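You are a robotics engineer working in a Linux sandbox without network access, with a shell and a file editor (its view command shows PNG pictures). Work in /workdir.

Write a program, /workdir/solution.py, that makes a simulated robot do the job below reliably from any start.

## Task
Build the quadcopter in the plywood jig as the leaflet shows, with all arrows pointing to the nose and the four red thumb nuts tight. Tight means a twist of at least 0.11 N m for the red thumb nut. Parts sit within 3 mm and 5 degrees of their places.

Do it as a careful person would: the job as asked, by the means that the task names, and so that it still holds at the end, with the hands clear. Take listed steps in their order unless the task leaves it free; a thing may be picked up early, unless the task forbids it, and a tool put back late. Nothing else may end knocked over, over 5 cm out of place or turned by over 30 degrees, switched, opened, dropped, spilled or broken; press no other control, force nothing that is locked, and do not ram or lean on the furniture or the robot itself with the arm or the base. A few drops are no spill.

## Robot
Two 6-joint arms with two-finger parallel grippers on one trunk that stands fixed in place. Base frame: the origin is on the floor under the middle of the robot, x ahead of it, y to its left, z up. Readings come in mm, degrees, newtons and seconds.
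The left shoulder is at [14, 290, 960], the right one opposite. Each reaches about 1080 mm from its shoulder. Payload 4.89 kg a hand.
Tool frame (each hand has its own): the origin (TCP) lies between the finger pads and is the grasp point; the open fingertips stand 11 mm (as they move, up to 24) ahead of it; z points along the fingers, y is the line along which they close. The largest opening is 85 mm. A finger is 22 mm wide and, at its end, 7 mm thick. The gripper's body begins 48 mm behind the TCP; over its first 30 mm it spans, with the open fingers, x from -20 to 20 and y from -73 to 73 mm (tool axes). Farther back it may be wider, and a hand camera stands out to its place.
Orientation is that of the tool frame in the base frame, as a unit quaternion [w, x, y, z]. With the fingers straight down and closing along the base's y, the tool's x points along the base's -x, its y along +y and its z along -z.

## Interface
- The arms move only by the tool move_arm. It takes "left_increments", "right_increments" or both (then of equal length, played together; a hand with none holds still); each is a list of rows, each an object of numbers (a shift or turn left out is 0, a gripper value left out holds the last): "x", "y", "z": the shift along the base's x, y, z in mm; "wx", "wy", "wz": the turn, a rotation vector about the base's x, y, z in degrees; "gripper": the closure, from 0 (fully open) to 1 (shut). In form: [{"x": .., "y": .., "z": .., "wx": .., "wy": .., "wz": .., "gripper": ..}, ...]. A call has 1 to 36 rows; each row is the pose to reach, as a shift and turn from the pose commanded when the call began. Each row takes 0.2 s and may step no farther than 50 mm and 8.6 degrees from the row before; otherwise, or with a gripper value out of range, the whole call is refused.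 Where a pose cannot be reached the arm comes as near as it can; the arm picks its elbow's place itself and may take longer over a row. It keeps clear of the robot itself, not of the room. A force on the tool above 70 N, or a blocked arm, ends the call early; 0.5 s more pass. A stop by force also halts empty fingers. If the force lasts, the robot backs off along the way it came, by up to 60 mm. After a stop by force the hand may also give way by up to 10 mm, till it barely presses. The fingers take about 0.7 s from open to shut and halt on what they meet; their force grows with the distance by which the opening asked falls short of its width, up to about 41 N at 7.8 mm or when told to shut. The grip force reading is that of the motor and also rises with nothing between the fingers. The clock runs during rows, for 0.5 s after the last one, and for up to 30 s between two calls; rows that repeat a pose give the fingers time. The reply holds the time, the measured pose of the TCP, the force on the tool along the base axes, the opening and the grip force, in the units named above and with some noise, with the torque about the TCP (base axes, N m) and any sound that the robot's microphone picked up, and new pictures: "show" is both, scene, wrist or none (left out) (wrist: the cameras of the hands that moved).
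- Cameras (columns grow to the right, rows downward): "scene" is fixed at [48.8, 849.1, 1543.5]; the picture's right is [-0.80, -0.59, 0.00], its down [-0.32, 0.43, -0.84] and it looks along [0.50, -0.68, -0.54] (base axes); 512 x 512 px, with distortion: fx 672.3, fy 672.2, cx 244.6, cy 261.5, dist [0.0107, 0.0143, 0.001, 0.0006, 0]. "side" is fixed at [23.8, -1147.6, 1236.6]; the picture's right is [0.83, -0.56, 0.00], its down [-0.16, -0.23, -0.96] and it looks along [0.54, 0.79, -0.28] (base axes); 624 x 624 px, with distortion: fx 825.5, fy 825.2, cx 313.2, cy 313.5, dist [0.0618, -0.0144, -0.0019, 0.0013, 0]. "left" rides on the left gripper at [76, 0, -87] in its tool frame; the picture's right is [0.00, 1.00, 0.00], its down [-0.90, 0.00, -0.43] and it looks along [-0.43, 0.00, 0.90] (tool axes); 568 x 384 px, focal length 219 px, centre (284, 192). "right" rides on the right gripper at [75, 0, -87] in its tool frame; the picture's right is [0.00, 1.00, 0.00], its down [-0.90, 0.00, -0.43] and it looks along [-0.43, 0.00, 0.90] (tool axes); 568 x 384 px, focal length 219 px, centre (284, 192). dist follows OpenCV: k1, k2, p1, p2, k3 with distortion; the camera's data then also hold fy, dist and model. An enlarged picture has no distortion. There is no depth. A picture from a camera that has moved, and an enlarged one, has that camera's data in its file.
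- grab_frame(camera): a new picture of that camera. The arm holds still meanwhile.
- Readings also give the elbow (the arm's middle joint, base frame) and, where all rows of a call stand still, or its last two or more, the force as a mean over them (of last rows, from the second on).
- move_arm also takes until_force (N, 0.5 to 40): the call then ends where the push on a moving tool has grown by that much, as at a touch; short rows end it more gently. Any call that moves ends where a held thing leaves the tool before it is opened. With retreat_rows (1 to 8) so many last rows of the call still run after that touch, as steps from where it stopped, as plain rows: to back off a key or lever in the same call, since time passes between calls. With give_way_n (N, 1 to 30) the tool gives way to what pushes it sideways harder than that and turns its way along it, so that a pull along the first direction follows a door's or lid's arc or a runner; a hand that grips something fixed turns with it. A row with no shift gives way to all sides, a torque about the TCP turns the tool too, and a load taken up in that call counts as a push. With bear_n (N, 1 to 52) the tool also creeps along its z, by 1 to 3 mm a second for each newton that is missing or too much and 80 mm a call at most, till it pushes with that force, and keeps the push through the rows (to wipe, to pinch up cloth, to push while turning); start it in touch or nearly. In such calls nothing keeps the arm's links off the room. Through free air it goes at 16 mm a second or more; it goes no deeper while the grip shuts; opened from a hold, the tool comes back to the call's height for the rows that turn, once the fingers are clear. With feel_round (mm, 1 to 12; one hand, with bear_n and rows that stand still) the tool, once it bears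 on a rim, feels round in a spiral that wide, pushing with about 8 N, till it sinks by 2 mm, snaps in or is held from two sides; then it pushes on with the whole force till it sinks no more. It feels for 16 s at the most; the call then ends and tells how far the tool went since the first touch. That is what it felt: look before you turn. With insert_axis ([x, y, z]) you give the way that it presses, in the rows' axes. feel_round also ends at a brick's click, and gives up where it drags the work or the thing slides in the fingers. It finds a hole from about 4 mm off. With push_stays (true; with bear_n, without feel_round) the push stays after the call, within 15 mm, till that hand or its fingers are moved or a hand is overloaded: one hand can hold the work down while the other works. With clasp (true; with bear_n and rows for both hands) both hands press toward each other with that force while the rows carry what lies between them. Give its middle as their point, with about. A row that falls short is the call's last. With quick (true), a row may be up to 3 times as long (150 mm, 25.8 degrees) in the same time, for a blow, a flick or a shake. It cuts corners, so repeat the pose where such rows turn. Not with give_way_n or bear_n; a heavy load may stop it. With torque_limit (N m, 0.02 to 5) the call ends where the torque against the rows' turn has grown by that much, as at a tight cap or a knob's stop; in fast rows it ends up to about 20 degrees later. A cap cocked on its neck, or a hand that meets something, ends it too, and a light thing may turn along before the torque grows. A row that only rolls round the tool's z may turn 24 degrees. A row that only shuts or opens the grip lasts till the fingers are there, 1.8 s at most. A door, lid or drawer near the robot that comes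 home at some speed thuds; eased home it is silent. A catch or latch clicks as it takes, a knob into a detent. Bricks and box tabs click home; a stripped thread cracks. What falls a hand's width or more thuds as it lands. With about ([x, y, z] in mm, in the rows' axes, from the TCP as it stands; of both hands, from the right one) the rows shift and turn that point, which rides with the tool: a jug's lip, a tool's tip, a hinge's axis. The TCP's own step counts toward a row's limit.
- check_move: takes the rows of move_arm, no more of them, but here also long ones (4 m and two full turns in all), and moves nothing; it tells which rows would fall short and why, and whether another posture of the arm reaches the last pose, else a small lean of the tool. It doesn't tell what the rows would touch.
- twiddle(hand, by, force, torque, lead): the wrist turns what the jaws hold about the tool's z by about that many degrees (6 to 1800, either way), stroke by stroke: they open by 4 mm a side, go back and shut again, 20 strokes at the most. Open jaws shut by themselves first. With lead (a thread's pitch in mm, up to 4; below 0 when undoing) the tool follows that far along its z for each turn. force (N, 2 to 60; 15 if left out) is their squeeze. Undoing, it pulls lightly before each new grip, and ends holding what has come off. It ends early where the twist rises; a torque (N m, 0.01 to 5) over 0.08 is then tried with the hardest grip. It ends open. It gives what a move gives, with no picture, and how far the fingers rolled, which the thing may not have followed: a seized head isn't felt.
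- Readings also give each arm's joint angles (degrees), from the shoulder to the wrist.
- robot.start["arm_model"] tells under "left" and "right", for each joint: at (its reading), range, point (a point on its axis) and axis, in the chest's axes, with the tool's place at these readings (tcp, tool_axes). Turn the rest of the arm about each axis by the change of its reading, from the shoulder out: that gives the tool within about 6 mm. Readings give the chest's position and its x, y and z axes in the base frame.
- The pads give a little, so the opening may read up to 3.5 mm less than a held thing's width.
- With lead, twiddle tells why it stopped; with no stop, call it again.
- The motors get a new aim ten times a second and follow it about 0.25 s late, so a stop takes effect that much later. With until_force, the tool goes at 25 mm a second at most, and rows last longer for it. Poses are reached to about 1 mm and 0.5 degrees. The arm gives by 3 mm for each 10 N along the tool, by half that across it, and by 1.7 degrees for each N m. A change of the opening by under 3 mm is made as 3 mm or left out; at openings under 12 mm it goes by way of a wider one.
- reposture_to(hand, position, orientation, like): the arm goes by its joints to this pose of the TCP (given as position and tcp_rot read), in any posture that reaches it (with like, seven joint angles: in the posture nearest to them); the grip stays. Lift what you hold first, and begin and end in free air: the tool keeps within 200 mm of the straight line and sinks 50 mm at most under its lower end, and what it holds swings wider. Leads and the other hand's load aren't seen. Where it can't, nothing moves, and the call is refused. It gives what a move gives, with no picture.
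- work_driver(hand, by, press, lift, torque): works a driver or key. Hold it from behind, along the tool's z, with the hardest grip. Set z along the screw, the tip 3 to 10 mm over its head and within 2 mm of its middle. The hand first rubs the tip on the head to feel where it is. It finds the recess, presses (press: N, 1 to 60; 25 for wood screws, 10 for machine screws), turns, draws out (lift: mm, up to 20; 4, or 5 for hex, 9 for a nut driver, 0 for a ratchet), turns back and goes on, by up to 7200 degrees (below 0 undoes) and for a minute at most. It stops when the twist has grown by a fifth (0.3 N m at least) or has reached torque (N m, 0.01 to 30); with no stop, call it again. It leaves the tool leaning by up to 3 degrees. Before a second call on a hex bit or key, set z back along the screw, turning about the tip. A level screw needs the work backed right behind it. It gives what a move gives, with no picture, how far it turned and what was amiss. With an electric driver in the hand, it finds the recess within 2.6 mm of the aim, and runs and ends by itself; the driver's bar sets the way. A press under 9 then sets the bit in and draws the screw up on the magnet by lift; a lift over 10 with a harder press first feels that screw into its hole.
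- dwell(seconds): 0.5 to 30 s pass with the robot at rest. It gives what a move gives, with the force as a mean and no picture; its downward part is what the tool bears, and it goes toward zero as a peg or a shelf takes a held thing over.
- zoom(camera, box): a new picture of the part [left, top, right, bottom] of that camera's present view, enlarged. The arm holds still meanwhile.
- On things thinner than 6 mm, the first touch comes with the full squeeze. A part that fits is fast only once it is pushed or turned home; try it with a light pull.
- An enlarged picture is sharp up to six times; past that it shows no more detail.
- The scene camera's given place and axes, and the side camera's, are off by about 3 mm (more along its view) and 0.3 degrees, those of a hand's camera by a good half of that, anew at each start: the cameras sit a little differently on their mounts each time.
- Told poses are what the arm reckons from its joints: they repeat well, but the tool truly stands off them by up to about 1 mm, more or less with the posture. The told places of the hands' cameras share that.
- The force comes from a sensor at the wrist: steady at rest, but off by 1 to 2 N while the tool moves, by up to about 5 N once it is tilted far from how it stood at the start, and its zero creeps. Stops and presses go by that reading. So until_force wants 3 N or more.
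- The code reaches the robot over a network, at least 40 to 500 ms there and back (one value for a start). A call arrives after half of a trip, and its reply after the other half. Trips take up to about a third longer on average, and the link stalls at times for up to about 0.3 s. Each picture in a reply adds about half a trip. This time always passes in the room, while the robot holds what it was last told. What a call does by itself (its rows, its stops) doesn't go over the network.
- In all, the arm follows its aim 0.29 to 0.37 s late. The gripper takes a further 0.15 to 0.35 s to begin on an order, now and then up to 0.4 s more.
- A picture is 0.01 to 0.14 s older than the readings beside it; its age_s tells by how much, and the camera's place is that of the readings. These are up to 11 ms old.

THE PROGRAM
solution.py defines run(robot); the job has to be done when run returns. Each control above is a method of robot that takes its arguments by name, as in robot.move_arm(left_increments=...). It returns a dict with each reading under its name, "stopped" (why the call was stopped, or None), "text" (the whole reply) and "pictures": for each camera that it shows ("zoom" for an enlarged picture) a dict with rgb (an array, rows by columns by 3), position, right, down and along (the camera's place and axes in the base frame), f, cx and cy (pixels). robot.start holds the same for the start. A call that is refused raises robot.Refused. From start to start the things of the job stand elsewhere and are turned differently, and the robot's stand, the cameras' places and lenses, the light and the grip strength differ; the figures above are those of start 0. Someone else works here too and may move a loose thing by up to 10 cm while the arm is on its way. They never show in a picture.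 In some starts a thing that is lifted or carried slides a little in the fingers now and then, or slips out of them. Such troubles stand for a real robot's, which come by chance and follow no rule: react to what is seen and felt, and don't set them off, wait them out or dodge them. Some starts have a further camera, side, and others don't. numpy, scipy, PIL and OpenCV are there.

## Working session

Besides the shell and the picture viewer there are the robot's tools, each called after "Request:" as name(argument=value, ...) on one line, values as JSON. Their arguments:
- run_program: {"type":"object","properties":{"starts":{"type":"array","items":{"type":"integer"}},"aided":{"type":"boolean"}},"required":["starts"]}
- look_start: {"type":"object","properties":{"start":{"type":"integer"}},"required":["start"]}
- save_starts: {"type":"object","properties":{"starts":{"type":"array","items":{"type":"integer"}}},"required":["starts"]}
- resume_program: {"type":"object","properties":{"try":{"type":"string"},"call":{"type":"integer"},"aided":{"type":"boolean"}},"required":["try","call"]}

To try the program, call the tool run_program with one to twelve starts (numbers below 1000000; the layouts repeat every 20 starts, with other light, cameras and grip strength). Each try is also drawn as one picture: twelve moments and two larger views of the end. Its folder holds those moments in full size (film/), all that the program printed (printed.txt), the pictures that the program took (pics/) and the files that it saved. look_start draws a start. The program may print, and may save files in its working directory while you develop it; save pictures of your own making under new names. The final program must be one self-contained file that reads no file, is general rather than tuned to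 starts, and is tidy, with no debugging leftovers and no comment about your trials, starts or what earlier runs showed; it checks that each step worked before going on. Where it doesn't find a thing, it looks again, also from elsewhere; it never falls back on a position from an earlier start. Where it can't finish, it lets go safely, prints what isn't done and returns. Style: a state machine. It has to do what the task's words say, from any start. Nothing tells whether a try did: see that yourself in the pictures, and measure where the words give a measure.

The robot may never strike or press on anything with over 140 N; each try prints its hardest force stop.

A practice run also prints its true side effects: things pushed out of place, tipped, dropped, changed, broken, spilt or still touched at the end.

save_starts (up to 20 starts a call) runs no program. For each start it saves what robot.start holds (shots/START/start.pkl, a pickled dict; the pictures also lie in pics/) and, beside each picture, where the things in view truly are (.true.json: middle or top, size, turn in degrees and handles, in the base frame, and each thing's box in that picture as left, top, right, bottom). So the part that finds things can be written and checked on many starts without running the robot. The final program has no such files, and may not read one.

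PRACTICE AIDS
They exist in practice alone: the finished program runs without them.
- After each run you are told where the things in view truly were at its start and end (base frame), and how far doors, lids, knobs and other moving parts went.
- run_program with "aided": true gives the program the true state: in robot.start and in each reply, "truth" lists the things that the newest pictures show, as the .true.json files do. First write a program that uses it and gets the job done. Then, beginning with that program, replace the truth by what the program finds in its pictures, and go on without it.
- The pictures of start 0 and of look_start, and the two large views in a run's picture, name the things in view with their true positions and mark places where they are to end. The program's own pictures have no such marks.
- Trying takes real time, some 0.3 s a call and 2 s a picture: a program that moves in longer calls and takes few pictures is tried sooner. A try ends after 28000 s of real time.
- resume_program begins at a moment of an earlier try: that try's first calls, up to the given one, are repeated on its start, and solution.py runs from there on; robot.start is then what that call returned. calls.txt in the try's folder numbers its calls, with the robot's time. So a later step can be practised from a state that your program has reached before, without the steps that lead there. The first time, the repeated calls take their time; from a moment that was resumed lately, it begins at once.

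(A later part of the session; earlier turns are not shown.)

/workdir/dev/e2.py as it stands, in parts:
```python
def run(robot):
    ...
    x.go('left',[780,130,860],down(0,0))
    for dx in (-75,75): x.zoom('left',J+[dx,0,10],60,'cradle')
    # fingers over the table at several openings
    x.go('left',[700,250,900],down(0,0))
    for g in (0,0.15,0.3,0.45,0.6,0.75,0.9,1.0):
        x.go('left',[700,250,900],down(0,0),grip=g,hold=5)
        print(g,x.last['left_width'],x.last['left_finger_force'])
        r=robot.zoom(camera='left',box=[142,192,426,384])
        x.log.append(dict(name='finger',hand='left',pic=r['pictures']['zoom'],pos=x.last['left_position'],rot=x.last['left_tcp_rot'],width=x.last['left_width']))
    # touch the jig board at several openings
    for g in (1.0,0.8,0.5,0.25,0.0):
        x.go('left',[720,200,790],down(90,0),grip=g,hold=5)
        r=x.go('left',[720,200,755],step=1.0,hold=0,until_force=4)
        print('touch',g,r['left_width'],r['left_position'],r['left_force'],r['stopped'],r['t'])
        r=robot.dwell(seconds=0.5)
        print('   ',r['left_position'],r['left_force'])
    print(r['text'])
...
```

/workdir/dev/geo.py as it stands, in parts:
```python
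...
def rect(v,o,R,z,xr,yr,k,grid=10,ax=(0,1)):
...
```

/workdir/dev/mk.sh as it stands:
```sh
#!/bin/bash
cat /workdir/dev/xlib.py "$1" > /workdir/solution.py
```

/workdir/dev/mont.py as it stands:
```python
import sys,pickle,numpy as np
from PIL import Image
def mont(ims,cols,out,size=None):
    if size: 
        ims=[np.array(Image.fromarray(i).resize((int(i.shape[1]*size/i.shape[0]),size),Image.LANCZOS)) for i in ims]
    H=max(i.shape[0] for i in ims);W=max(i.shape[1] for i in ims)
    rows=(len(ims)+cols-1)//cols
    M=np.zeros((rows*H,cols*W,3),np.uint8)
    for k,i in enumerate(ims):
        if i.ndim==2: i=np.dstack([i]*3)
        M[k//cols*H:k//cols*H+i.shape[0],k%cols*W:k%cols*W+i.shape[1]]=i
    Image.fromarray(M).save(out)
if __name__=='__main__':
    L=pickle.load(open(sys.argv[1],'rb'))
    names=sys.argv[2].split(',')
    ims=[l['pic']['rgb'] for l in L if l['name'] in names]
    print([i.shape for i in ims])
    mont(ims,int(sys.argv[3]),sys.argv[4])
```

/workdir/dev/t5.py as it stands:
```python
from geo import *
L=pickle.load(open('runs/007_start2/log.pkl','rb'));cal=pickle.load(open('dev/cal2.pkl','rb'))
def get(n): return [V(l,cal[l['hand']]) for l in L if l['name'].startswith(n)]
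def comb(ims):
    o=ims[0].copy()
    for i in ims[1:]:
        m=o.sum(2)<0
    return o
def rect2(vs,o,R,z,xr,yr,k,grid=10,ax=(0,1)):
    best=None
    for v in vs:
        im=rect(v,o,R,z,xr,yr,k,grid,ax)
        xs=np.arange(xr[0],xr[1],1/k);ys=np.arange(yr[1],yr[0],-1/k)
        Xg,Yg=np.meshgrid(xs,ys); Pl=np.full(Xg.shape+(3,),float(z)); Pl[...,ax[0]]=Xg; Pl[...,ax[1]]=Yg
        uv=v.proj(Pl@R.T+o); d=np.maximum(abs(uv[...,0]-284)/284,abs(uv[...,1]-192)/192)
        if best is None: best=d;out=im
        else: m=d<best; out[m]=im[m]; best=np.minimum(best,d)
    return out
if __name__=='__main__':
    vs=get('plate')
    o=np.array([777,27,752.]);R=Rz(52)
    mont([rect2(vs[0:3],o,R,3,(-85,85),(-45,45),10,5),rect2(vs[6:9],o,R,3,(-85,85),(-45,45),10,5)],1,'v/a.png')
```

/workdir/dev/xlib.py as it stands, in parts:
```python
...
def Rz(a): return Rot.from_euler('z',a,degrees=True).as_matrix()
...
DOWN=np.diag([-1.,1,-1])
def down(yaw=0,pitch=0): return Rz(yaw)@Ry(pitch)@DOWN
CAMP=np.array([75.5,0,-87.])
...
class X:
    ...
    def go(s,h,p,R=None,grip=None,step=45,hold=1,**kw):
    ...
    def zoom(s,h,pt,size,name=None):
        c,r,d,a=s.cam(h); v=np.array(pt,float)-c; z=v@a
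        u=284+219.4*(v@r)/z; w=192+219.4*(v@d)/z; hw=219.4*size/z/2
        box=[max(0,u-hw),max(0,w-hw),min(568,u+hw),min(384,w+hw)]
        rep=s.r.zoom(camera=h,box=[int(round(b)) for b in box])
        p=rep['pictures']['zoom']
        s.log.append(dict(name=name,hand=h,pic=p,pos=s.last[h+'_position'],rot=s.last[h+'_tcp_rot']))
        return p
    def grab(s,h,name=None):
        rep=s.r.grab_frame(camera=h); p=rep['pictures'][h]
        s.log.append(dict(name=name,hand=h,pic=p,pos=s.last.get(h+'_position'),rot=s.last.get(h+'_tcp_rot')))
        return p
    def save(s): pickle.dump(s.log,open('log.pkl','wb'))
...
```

View /workdir/v/a.png

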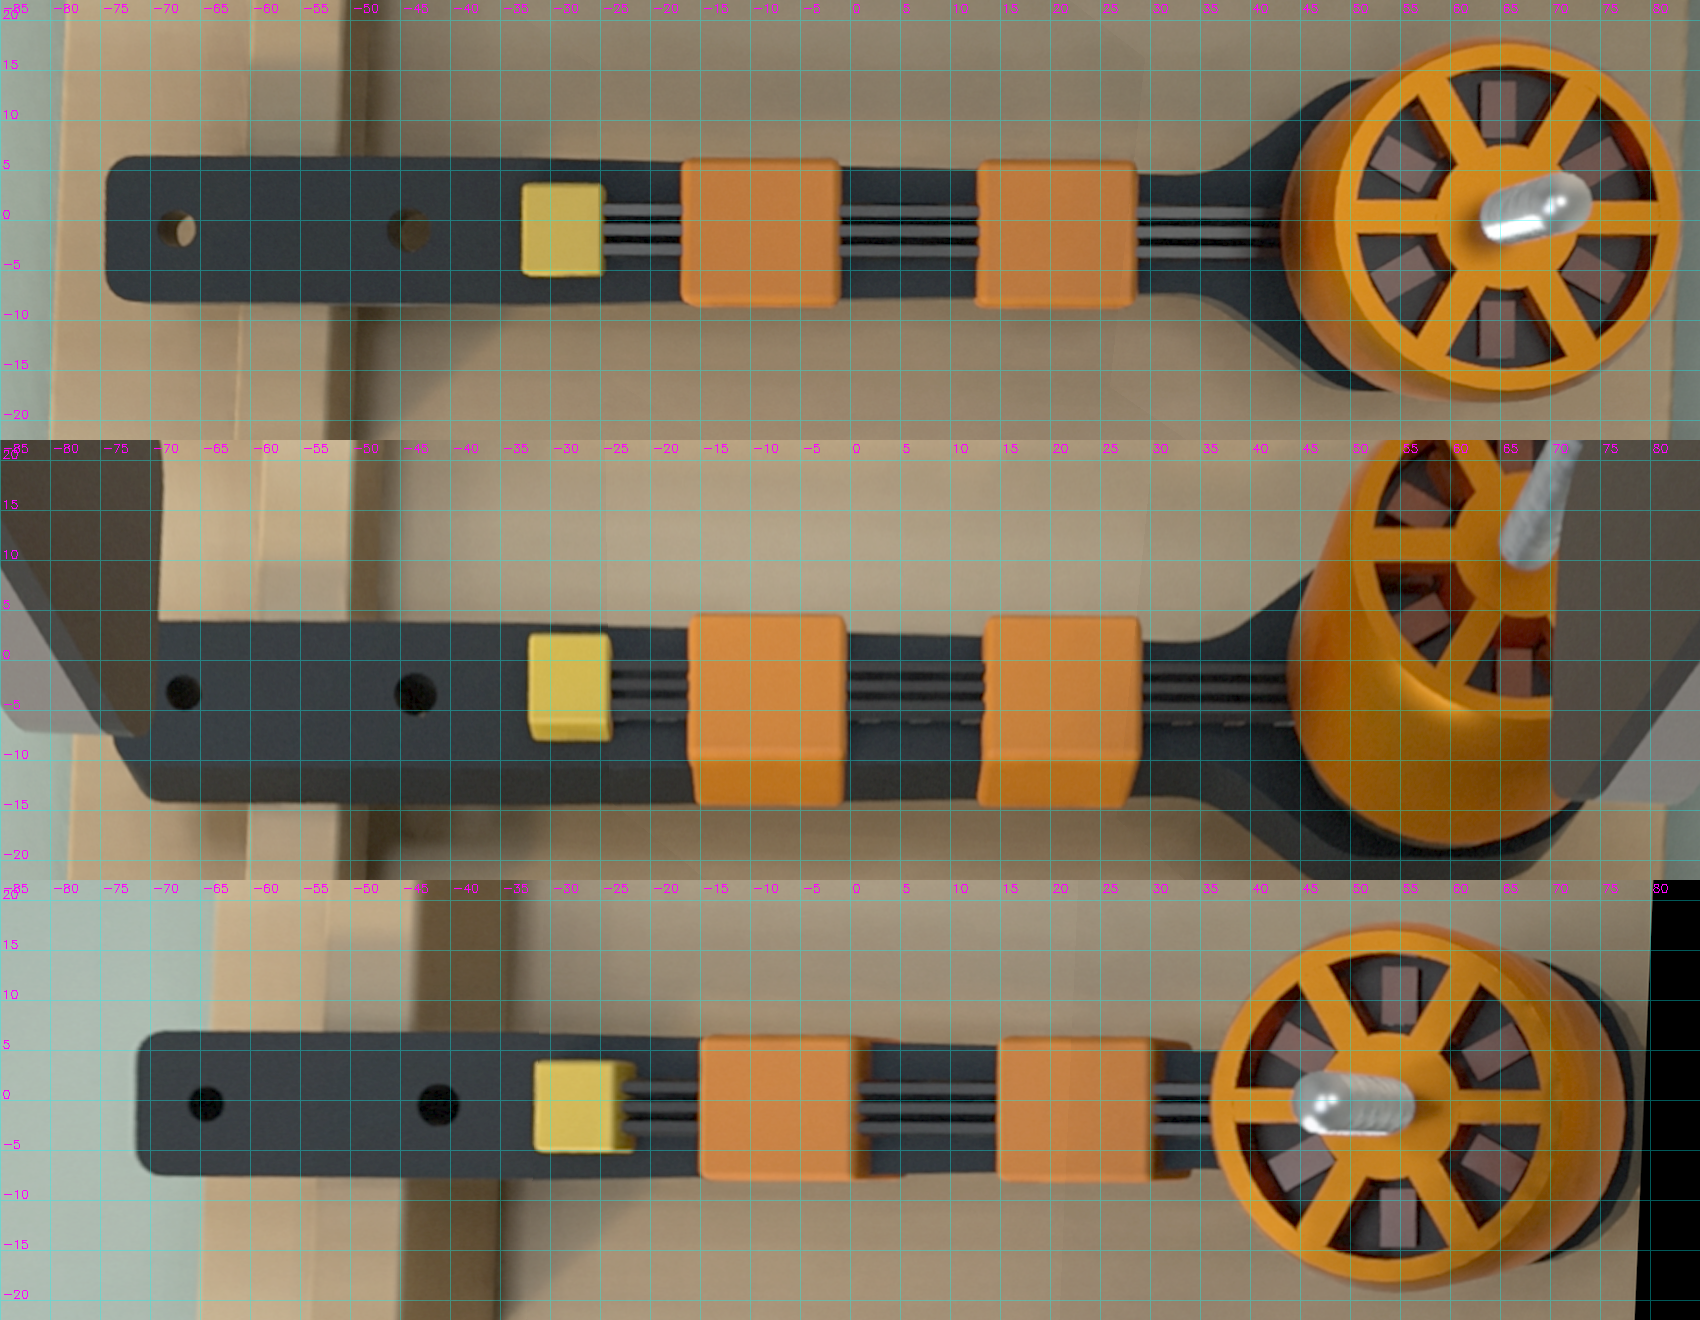

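View /workdir/v/b.png

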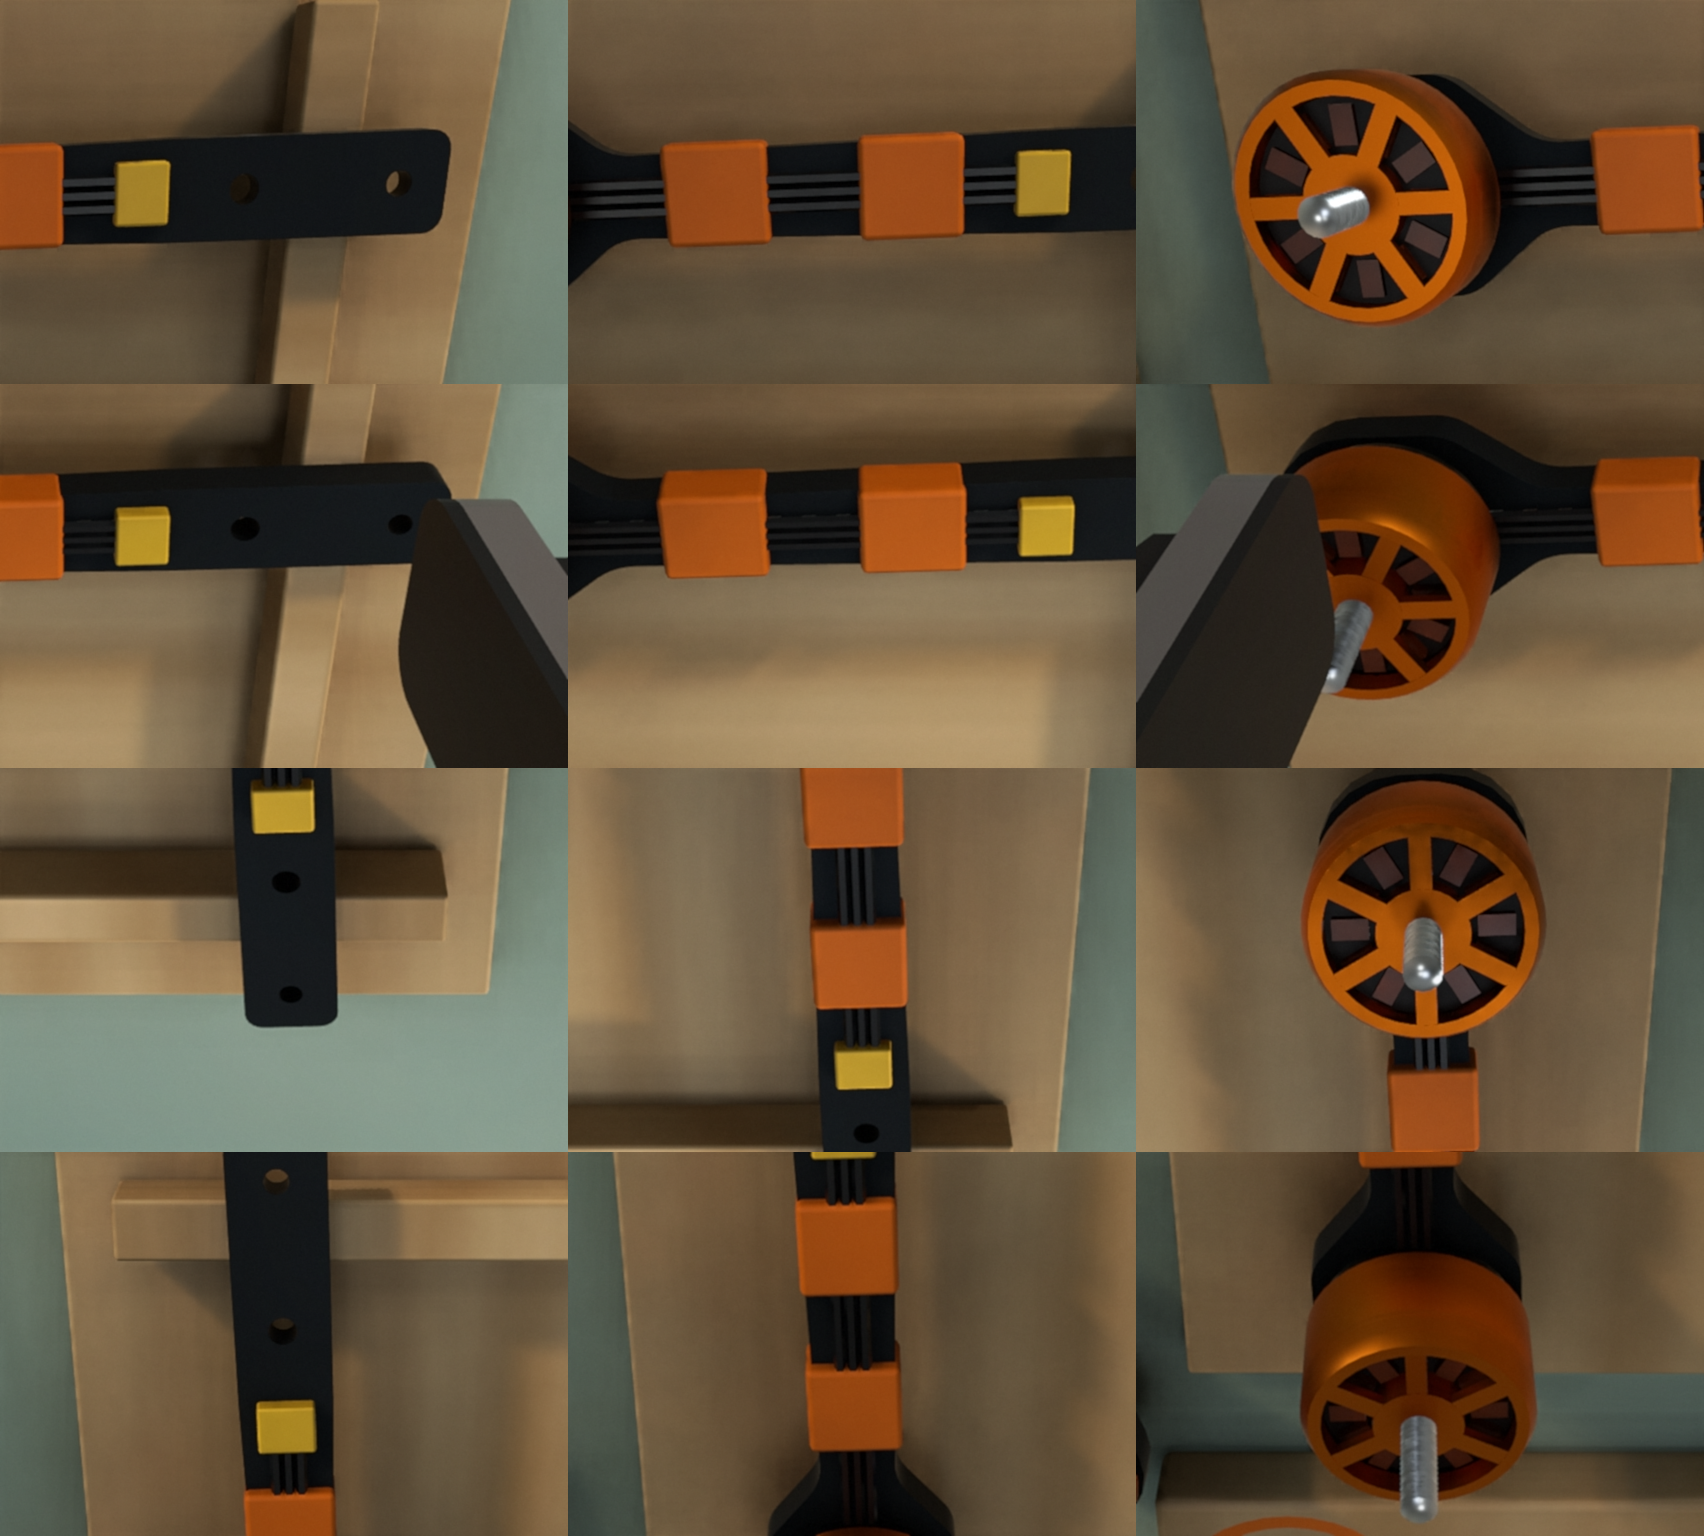

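```bash
cd /workdir; cat > dev/t7.py <<'E'
from t5 import *
ims=[]
for n,c,yaw,z in [('esc',[727,-71],-74,11),('fc',[678,-282],110,9),('pod',[739,-148],37,25),('vtx',[643,-197],-45,12)]:
    vs=get(n);o=np.array(c+[740.]);R=Rz(yaw-90)
    for v in vs[:2]: ims.append(rect(v,o,R,z,(-35,35),(-25,25),10,5))
mont(ims,2,'v/a.png')
vs=get('deck');o=np.array([863,-203,754.]);R=Rz(180)
mont([rect2(vs[:2],o,R,2,(-85,85),(-45,45),10,5)],1,'v/b.png')
E
python3 dev/t7.py
```

```text
(no output)
```

View /workdir/v/a.png

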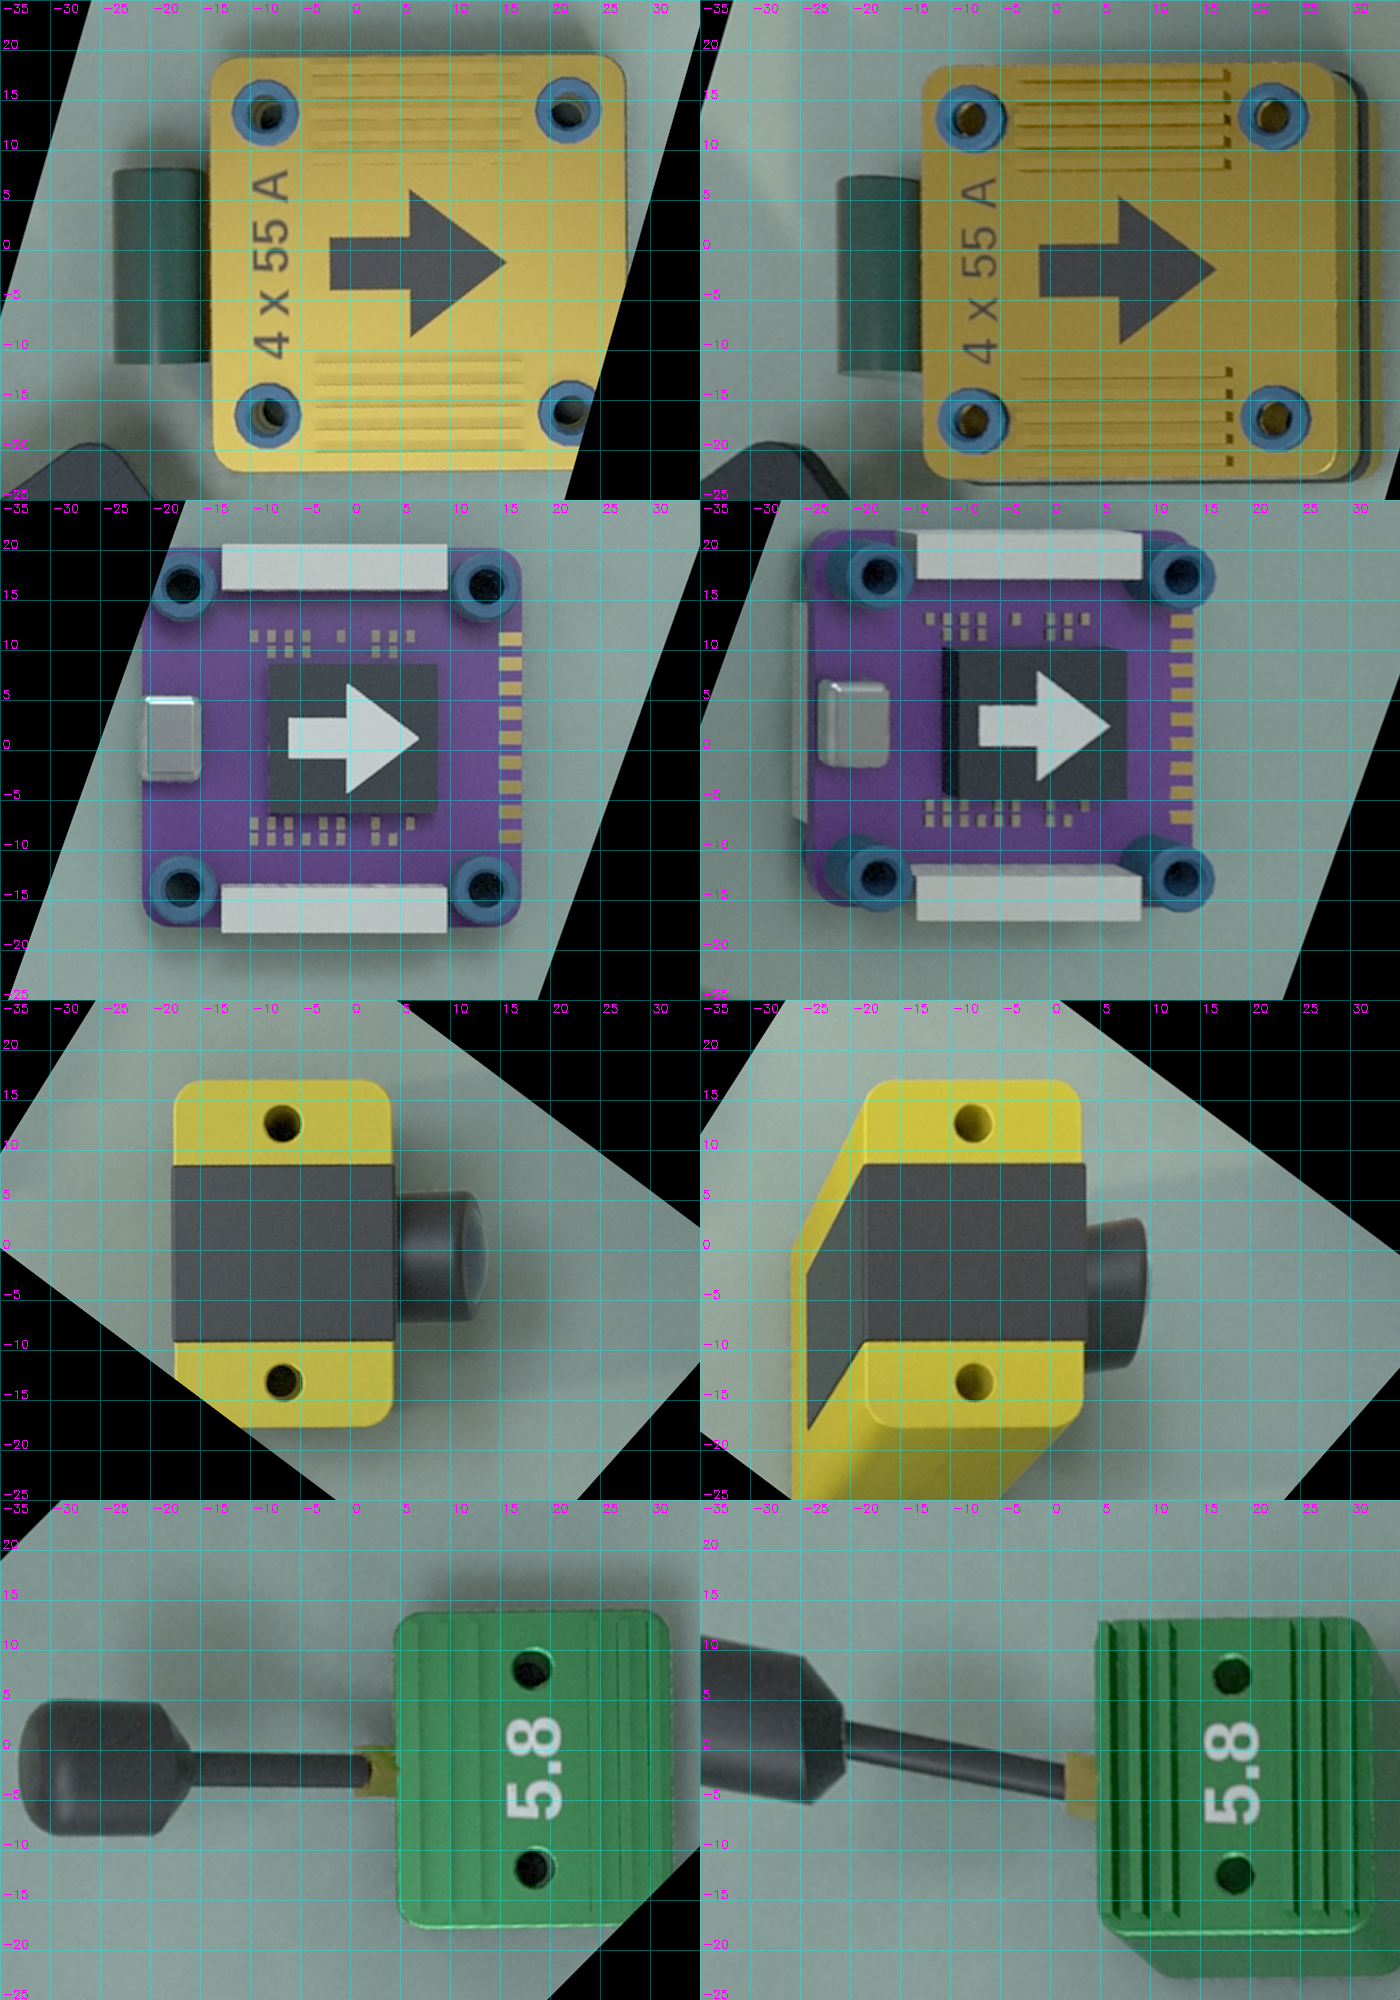

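View /workdir/v/b.png

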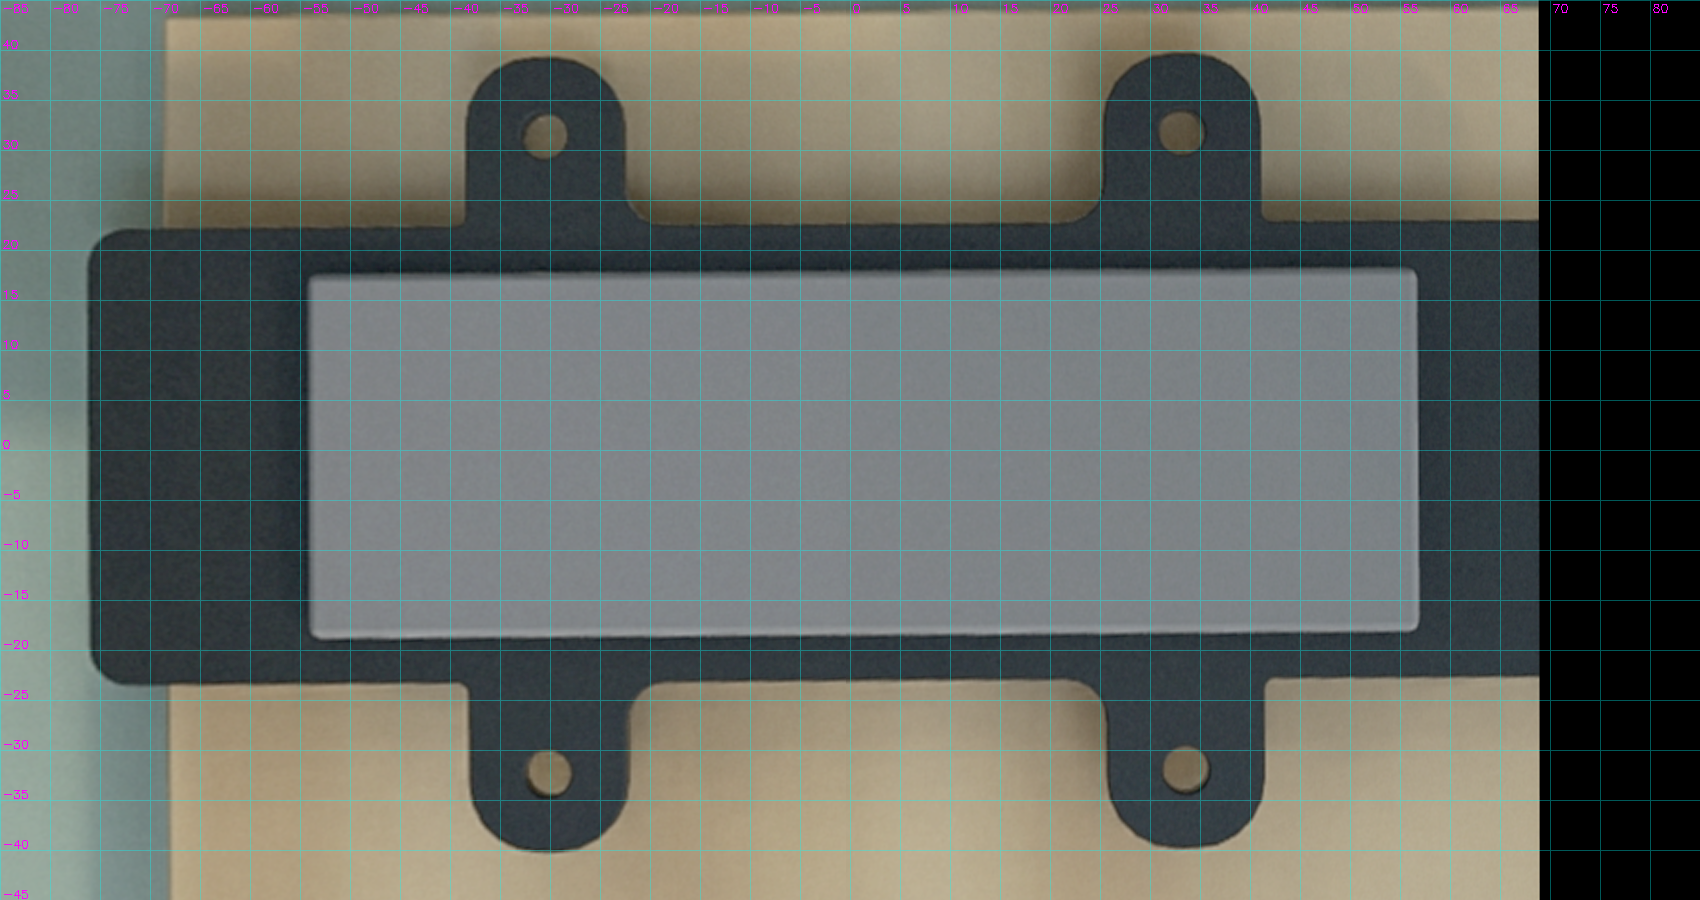

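```bash
cd /workdir; cat > dev/t8.py <<'E'
from geo import *
def projp(p,P):
    M=np.array([p['right'],p['down'],p['along']]); q=(P-p['position'])@M.T
    x=q[...,0]/q[...,2];y=q[...,1]/q[...,2]
    if 'dist' in p:
        k1,k2,p1,p2,_=p['dist'];r=x*x+y*y;s=1+k1*r+k2*r*r
        x,y=x*s+2*p1*x*y+p2*(r+2*x*x),y*s+p1*(r+2*y*y)+2*p2*x*y
    return np.stack([p['cx']-.5+p['f']*x,p['cy']-.5+p['f']*y],-1).astype(np.float32)
def top(p,o,R,z,xr,yr,k):
    xs=np.arange(xr[0],xr[1],k);ys=np.arange(yr[1],yr[0],-k)
    Xg,Yg=np.meshgrid(xs,ys);P=np.dstack([Xg,Yg,Xg*0+z])@R.T+o
    uv=projp(p,P);return cv2.remap(p['rgb'],uv[...,0],uv[...,1],cv2.INTER_LINEAR)
def feat(im):
    f=np.log(im.astype(np.float32)+10);return np.dstack([f[...,0]-f[...,2],f[...,0]-f[...,1]])
S=[pickle.load(open(f'shots/{s}/start.pkl','rb')) for s in range(20)]
tm=feat(top(S[1]['pictures']['scene'],np.array([785,130,0]),np.eye(3),752,(-140,140),(-140,140),2))
J={};ims=[]
for s in range(20):
    best=[]
    for cam in('scene','left'):
      for a in (0,-45,45):
        R=Rz(a);o=np.array([780,100,0])
        im=feat(top(S[s]['pictures'][cam],o,R,752,(-300,300),(-340,340),2))
        c=cv2.matchTemplate(im,tm,cv2.TM_CCOEFF_NORMED);_,m,_,l=cv2.minMaxLoc(c)
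        best.append((m,cam,a,(R@[-300+l[0]*2+140,340-l[1]*2-140,0]+o)[:2]))
    b=max(best,key=lambda b:b[0]);J[s]=(b[3][0],b[3][1],b[2])
    print(s,b,'dist L %.0f R %.0f'%(np.hypot(b[3][0]-60,b[3][1]-420),np.hypot(b[3][0]-60,b[3][1]+420)))
pickle.dump(J,open('dev/jigs.pkl','wb'))
E
python3 dev/t8.py
```

```text
0 (0.7681166529655457, 'left', 0, array([774., -18.])) dist L 838 R 819
1 (0.9939265251159668, 'scene', 0, array([784., 130.])) dist L 780 R 909
2 (0.603367030620575, 'scene', 0, array([786., 132.])) dist L 781 R 912
3 (0.7448968291282654, 'left', 0, array([778., 128.])) dist L 775 R 903
4 (0.8625938296318054, 'left', 0, array([778., -18.])) dist L 841 R 823
5 (0.5095862746238708, 'left', 0, array([780.,  30.])) dist L 819 R 849
6 (0.8613423705101013, 'left', -45, array([714.95, 176.37])) dist L 699 R 886
7 (0.6004496812820435, 'left', 0, array([828., 130.])) dist L 821 R 945
8 (0.7906265258789062, 'scene', 0, array([788., -12.])) dist L 847 R 835
9 (0.8260107040405273, 'left', 0, array([778.,  80.])) dist L 794 R 875
10 (0.6615880131721497, 'left', 0, array([778.,  78.])) dist L 795 R 874
11 (0.7555140256881714, 'left', 0, array([778., 132.])) dist L 774 R 906
12 (0.6650614142417908, 'scene', 0, array([832., -16.])) dist L 887 R 871
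13 (0.6470231413841248, 'left', 0, array([778.,  84.])) dist L 793 R 877
14 (0.8355617523193359, 'scene', 0, array([776.,  82.])) dist L 792 R 874
15 (0.8431451320648193, 'left', -45, array([712.12, 179.2 ])) dist L 695 R 886
16 (0.7217074036598206, 'scene', 0, array([776.,  32.])) dist L 814 R 847
17 (0.8364202976226807, 'scene', 0, array([772.,  28.])) dist L 813 R 841
18 (0.6271893978118896, 'scene', 0, array([780.,  86.])) dist L 794 R 880
19 (0.6016963720321655, 'scene', 0, array([824.,  88.])) dist L 833 R 917
```

```bash
cd /workdir/dev && python3 - <<'E'
import pickle,json
J=pickle.load(open('jigs.pkl','rb'))
D={}
for s in range(20):
    st=pickle.load(open(f'../shots/{s}/start.pkl','rb'))
    D[s]=(st['left_position'],[float(round(v)) for v in J[s]])
open('e4.py','w').write('D='+repr(D)+'''
def box(x,h,b,name):
    r=x.r.zoom(camera=h,box=b)
    x.log.append(dict(name=name,hand=h,pic=r['pictures']['zoom'],pos=x.last[h+'_position'],rot=x.last[h+'_tcp_rot'],width=x.last[h+'_width']))
def run(robot):
    x=X(robot)
    s=min(D,key=lambda k:np.linalg.norm(np.array(D[k][0])-robot.start['left_position']))
    jx,jy,a=D[s][1]; J=np.array([jx,jy,740.]); A=Rz(a)
    x.go('right',[520,-480,1050],DOWN)
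    def survey(h,spots):
        for dx,dy,pitch in spots:
            R=down(a,pitch); c=J+A@[dx,dy,320]
            x.go(h,c-R@CAMP,R)
            box(x,h,[40,20,324,212],'survey'); box(x,h,[244,20,528,212],'survey')
    def calib(h):
        p=J+[-15,0,165]
        x.go(h,p,down(0))
        box(x,h,[142,192,426,384],'grip'); box(x,h,[213,288,355,384],'grip')
        if s in (0,4,5,8,16,17):
            for dp,yaw in [([0,0,0],0),([0,0,0],90),([0,0,0],145*(1 if h=='left' else -1)),([0,0,0],0),([0,0,0],-90),([-60,80,20],0),([-60,-80,20],0),([-60,0,70],0)]:
                if abs(yaw)>100: x.go(h,p,down(yaw/2))
                x.go(h,p+dp,down(yaw))
                box(x,h,[40,0,324,192],'he'); box(x,h,[244,0,528,192],'he')
                if abs(yaw)>100: x.go(h,p,down(yaw/2))
            q=J+[0,75,0]
            x.go(h,q+[0,0,100],down(0),grip=0.8,hold=3)
            x.go(h,q+[0,0,42],down(0))
            r=x.go(h,q+[0,0,30],step=.5,hold=0,until_force=3)
            r=robot.dwell(seconds=0.5); x.last=r
            print('touch',h,r[h+'_width'],r[h+'_position'],r[h+'_force'])
            x.grab(h,'touch'); x.log[-1].update(force=r[h+'_force'],width=r[h+'_width'])
            x.go(h,q+[0,0,150],down(0),grip=0,hold=3)
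    x.go('left',[600,250,1060],DOWN); x.grab('left','first')
    survey('left',[(-140,220,0),(0,220,0),(0,0,0),(-140,0,0)])
    calib('left')
    x.go('left',[520,480,1050],DOWN)
    survey('right',[(-140,-280,0),(0,-280,0),(80,-300,-15)])
    if s in (0,4,5,8,16,17): calib('right')
    else:
        x.go('right',J+A@[-60,-280,170],down(a)); box(x,'right',[142,192,426,384],'grip'); box(x,'right',[213,288,355,384],'grip')
    x.save()
''')
E
./mk.sh e4.py
```

```text
(no output)
```

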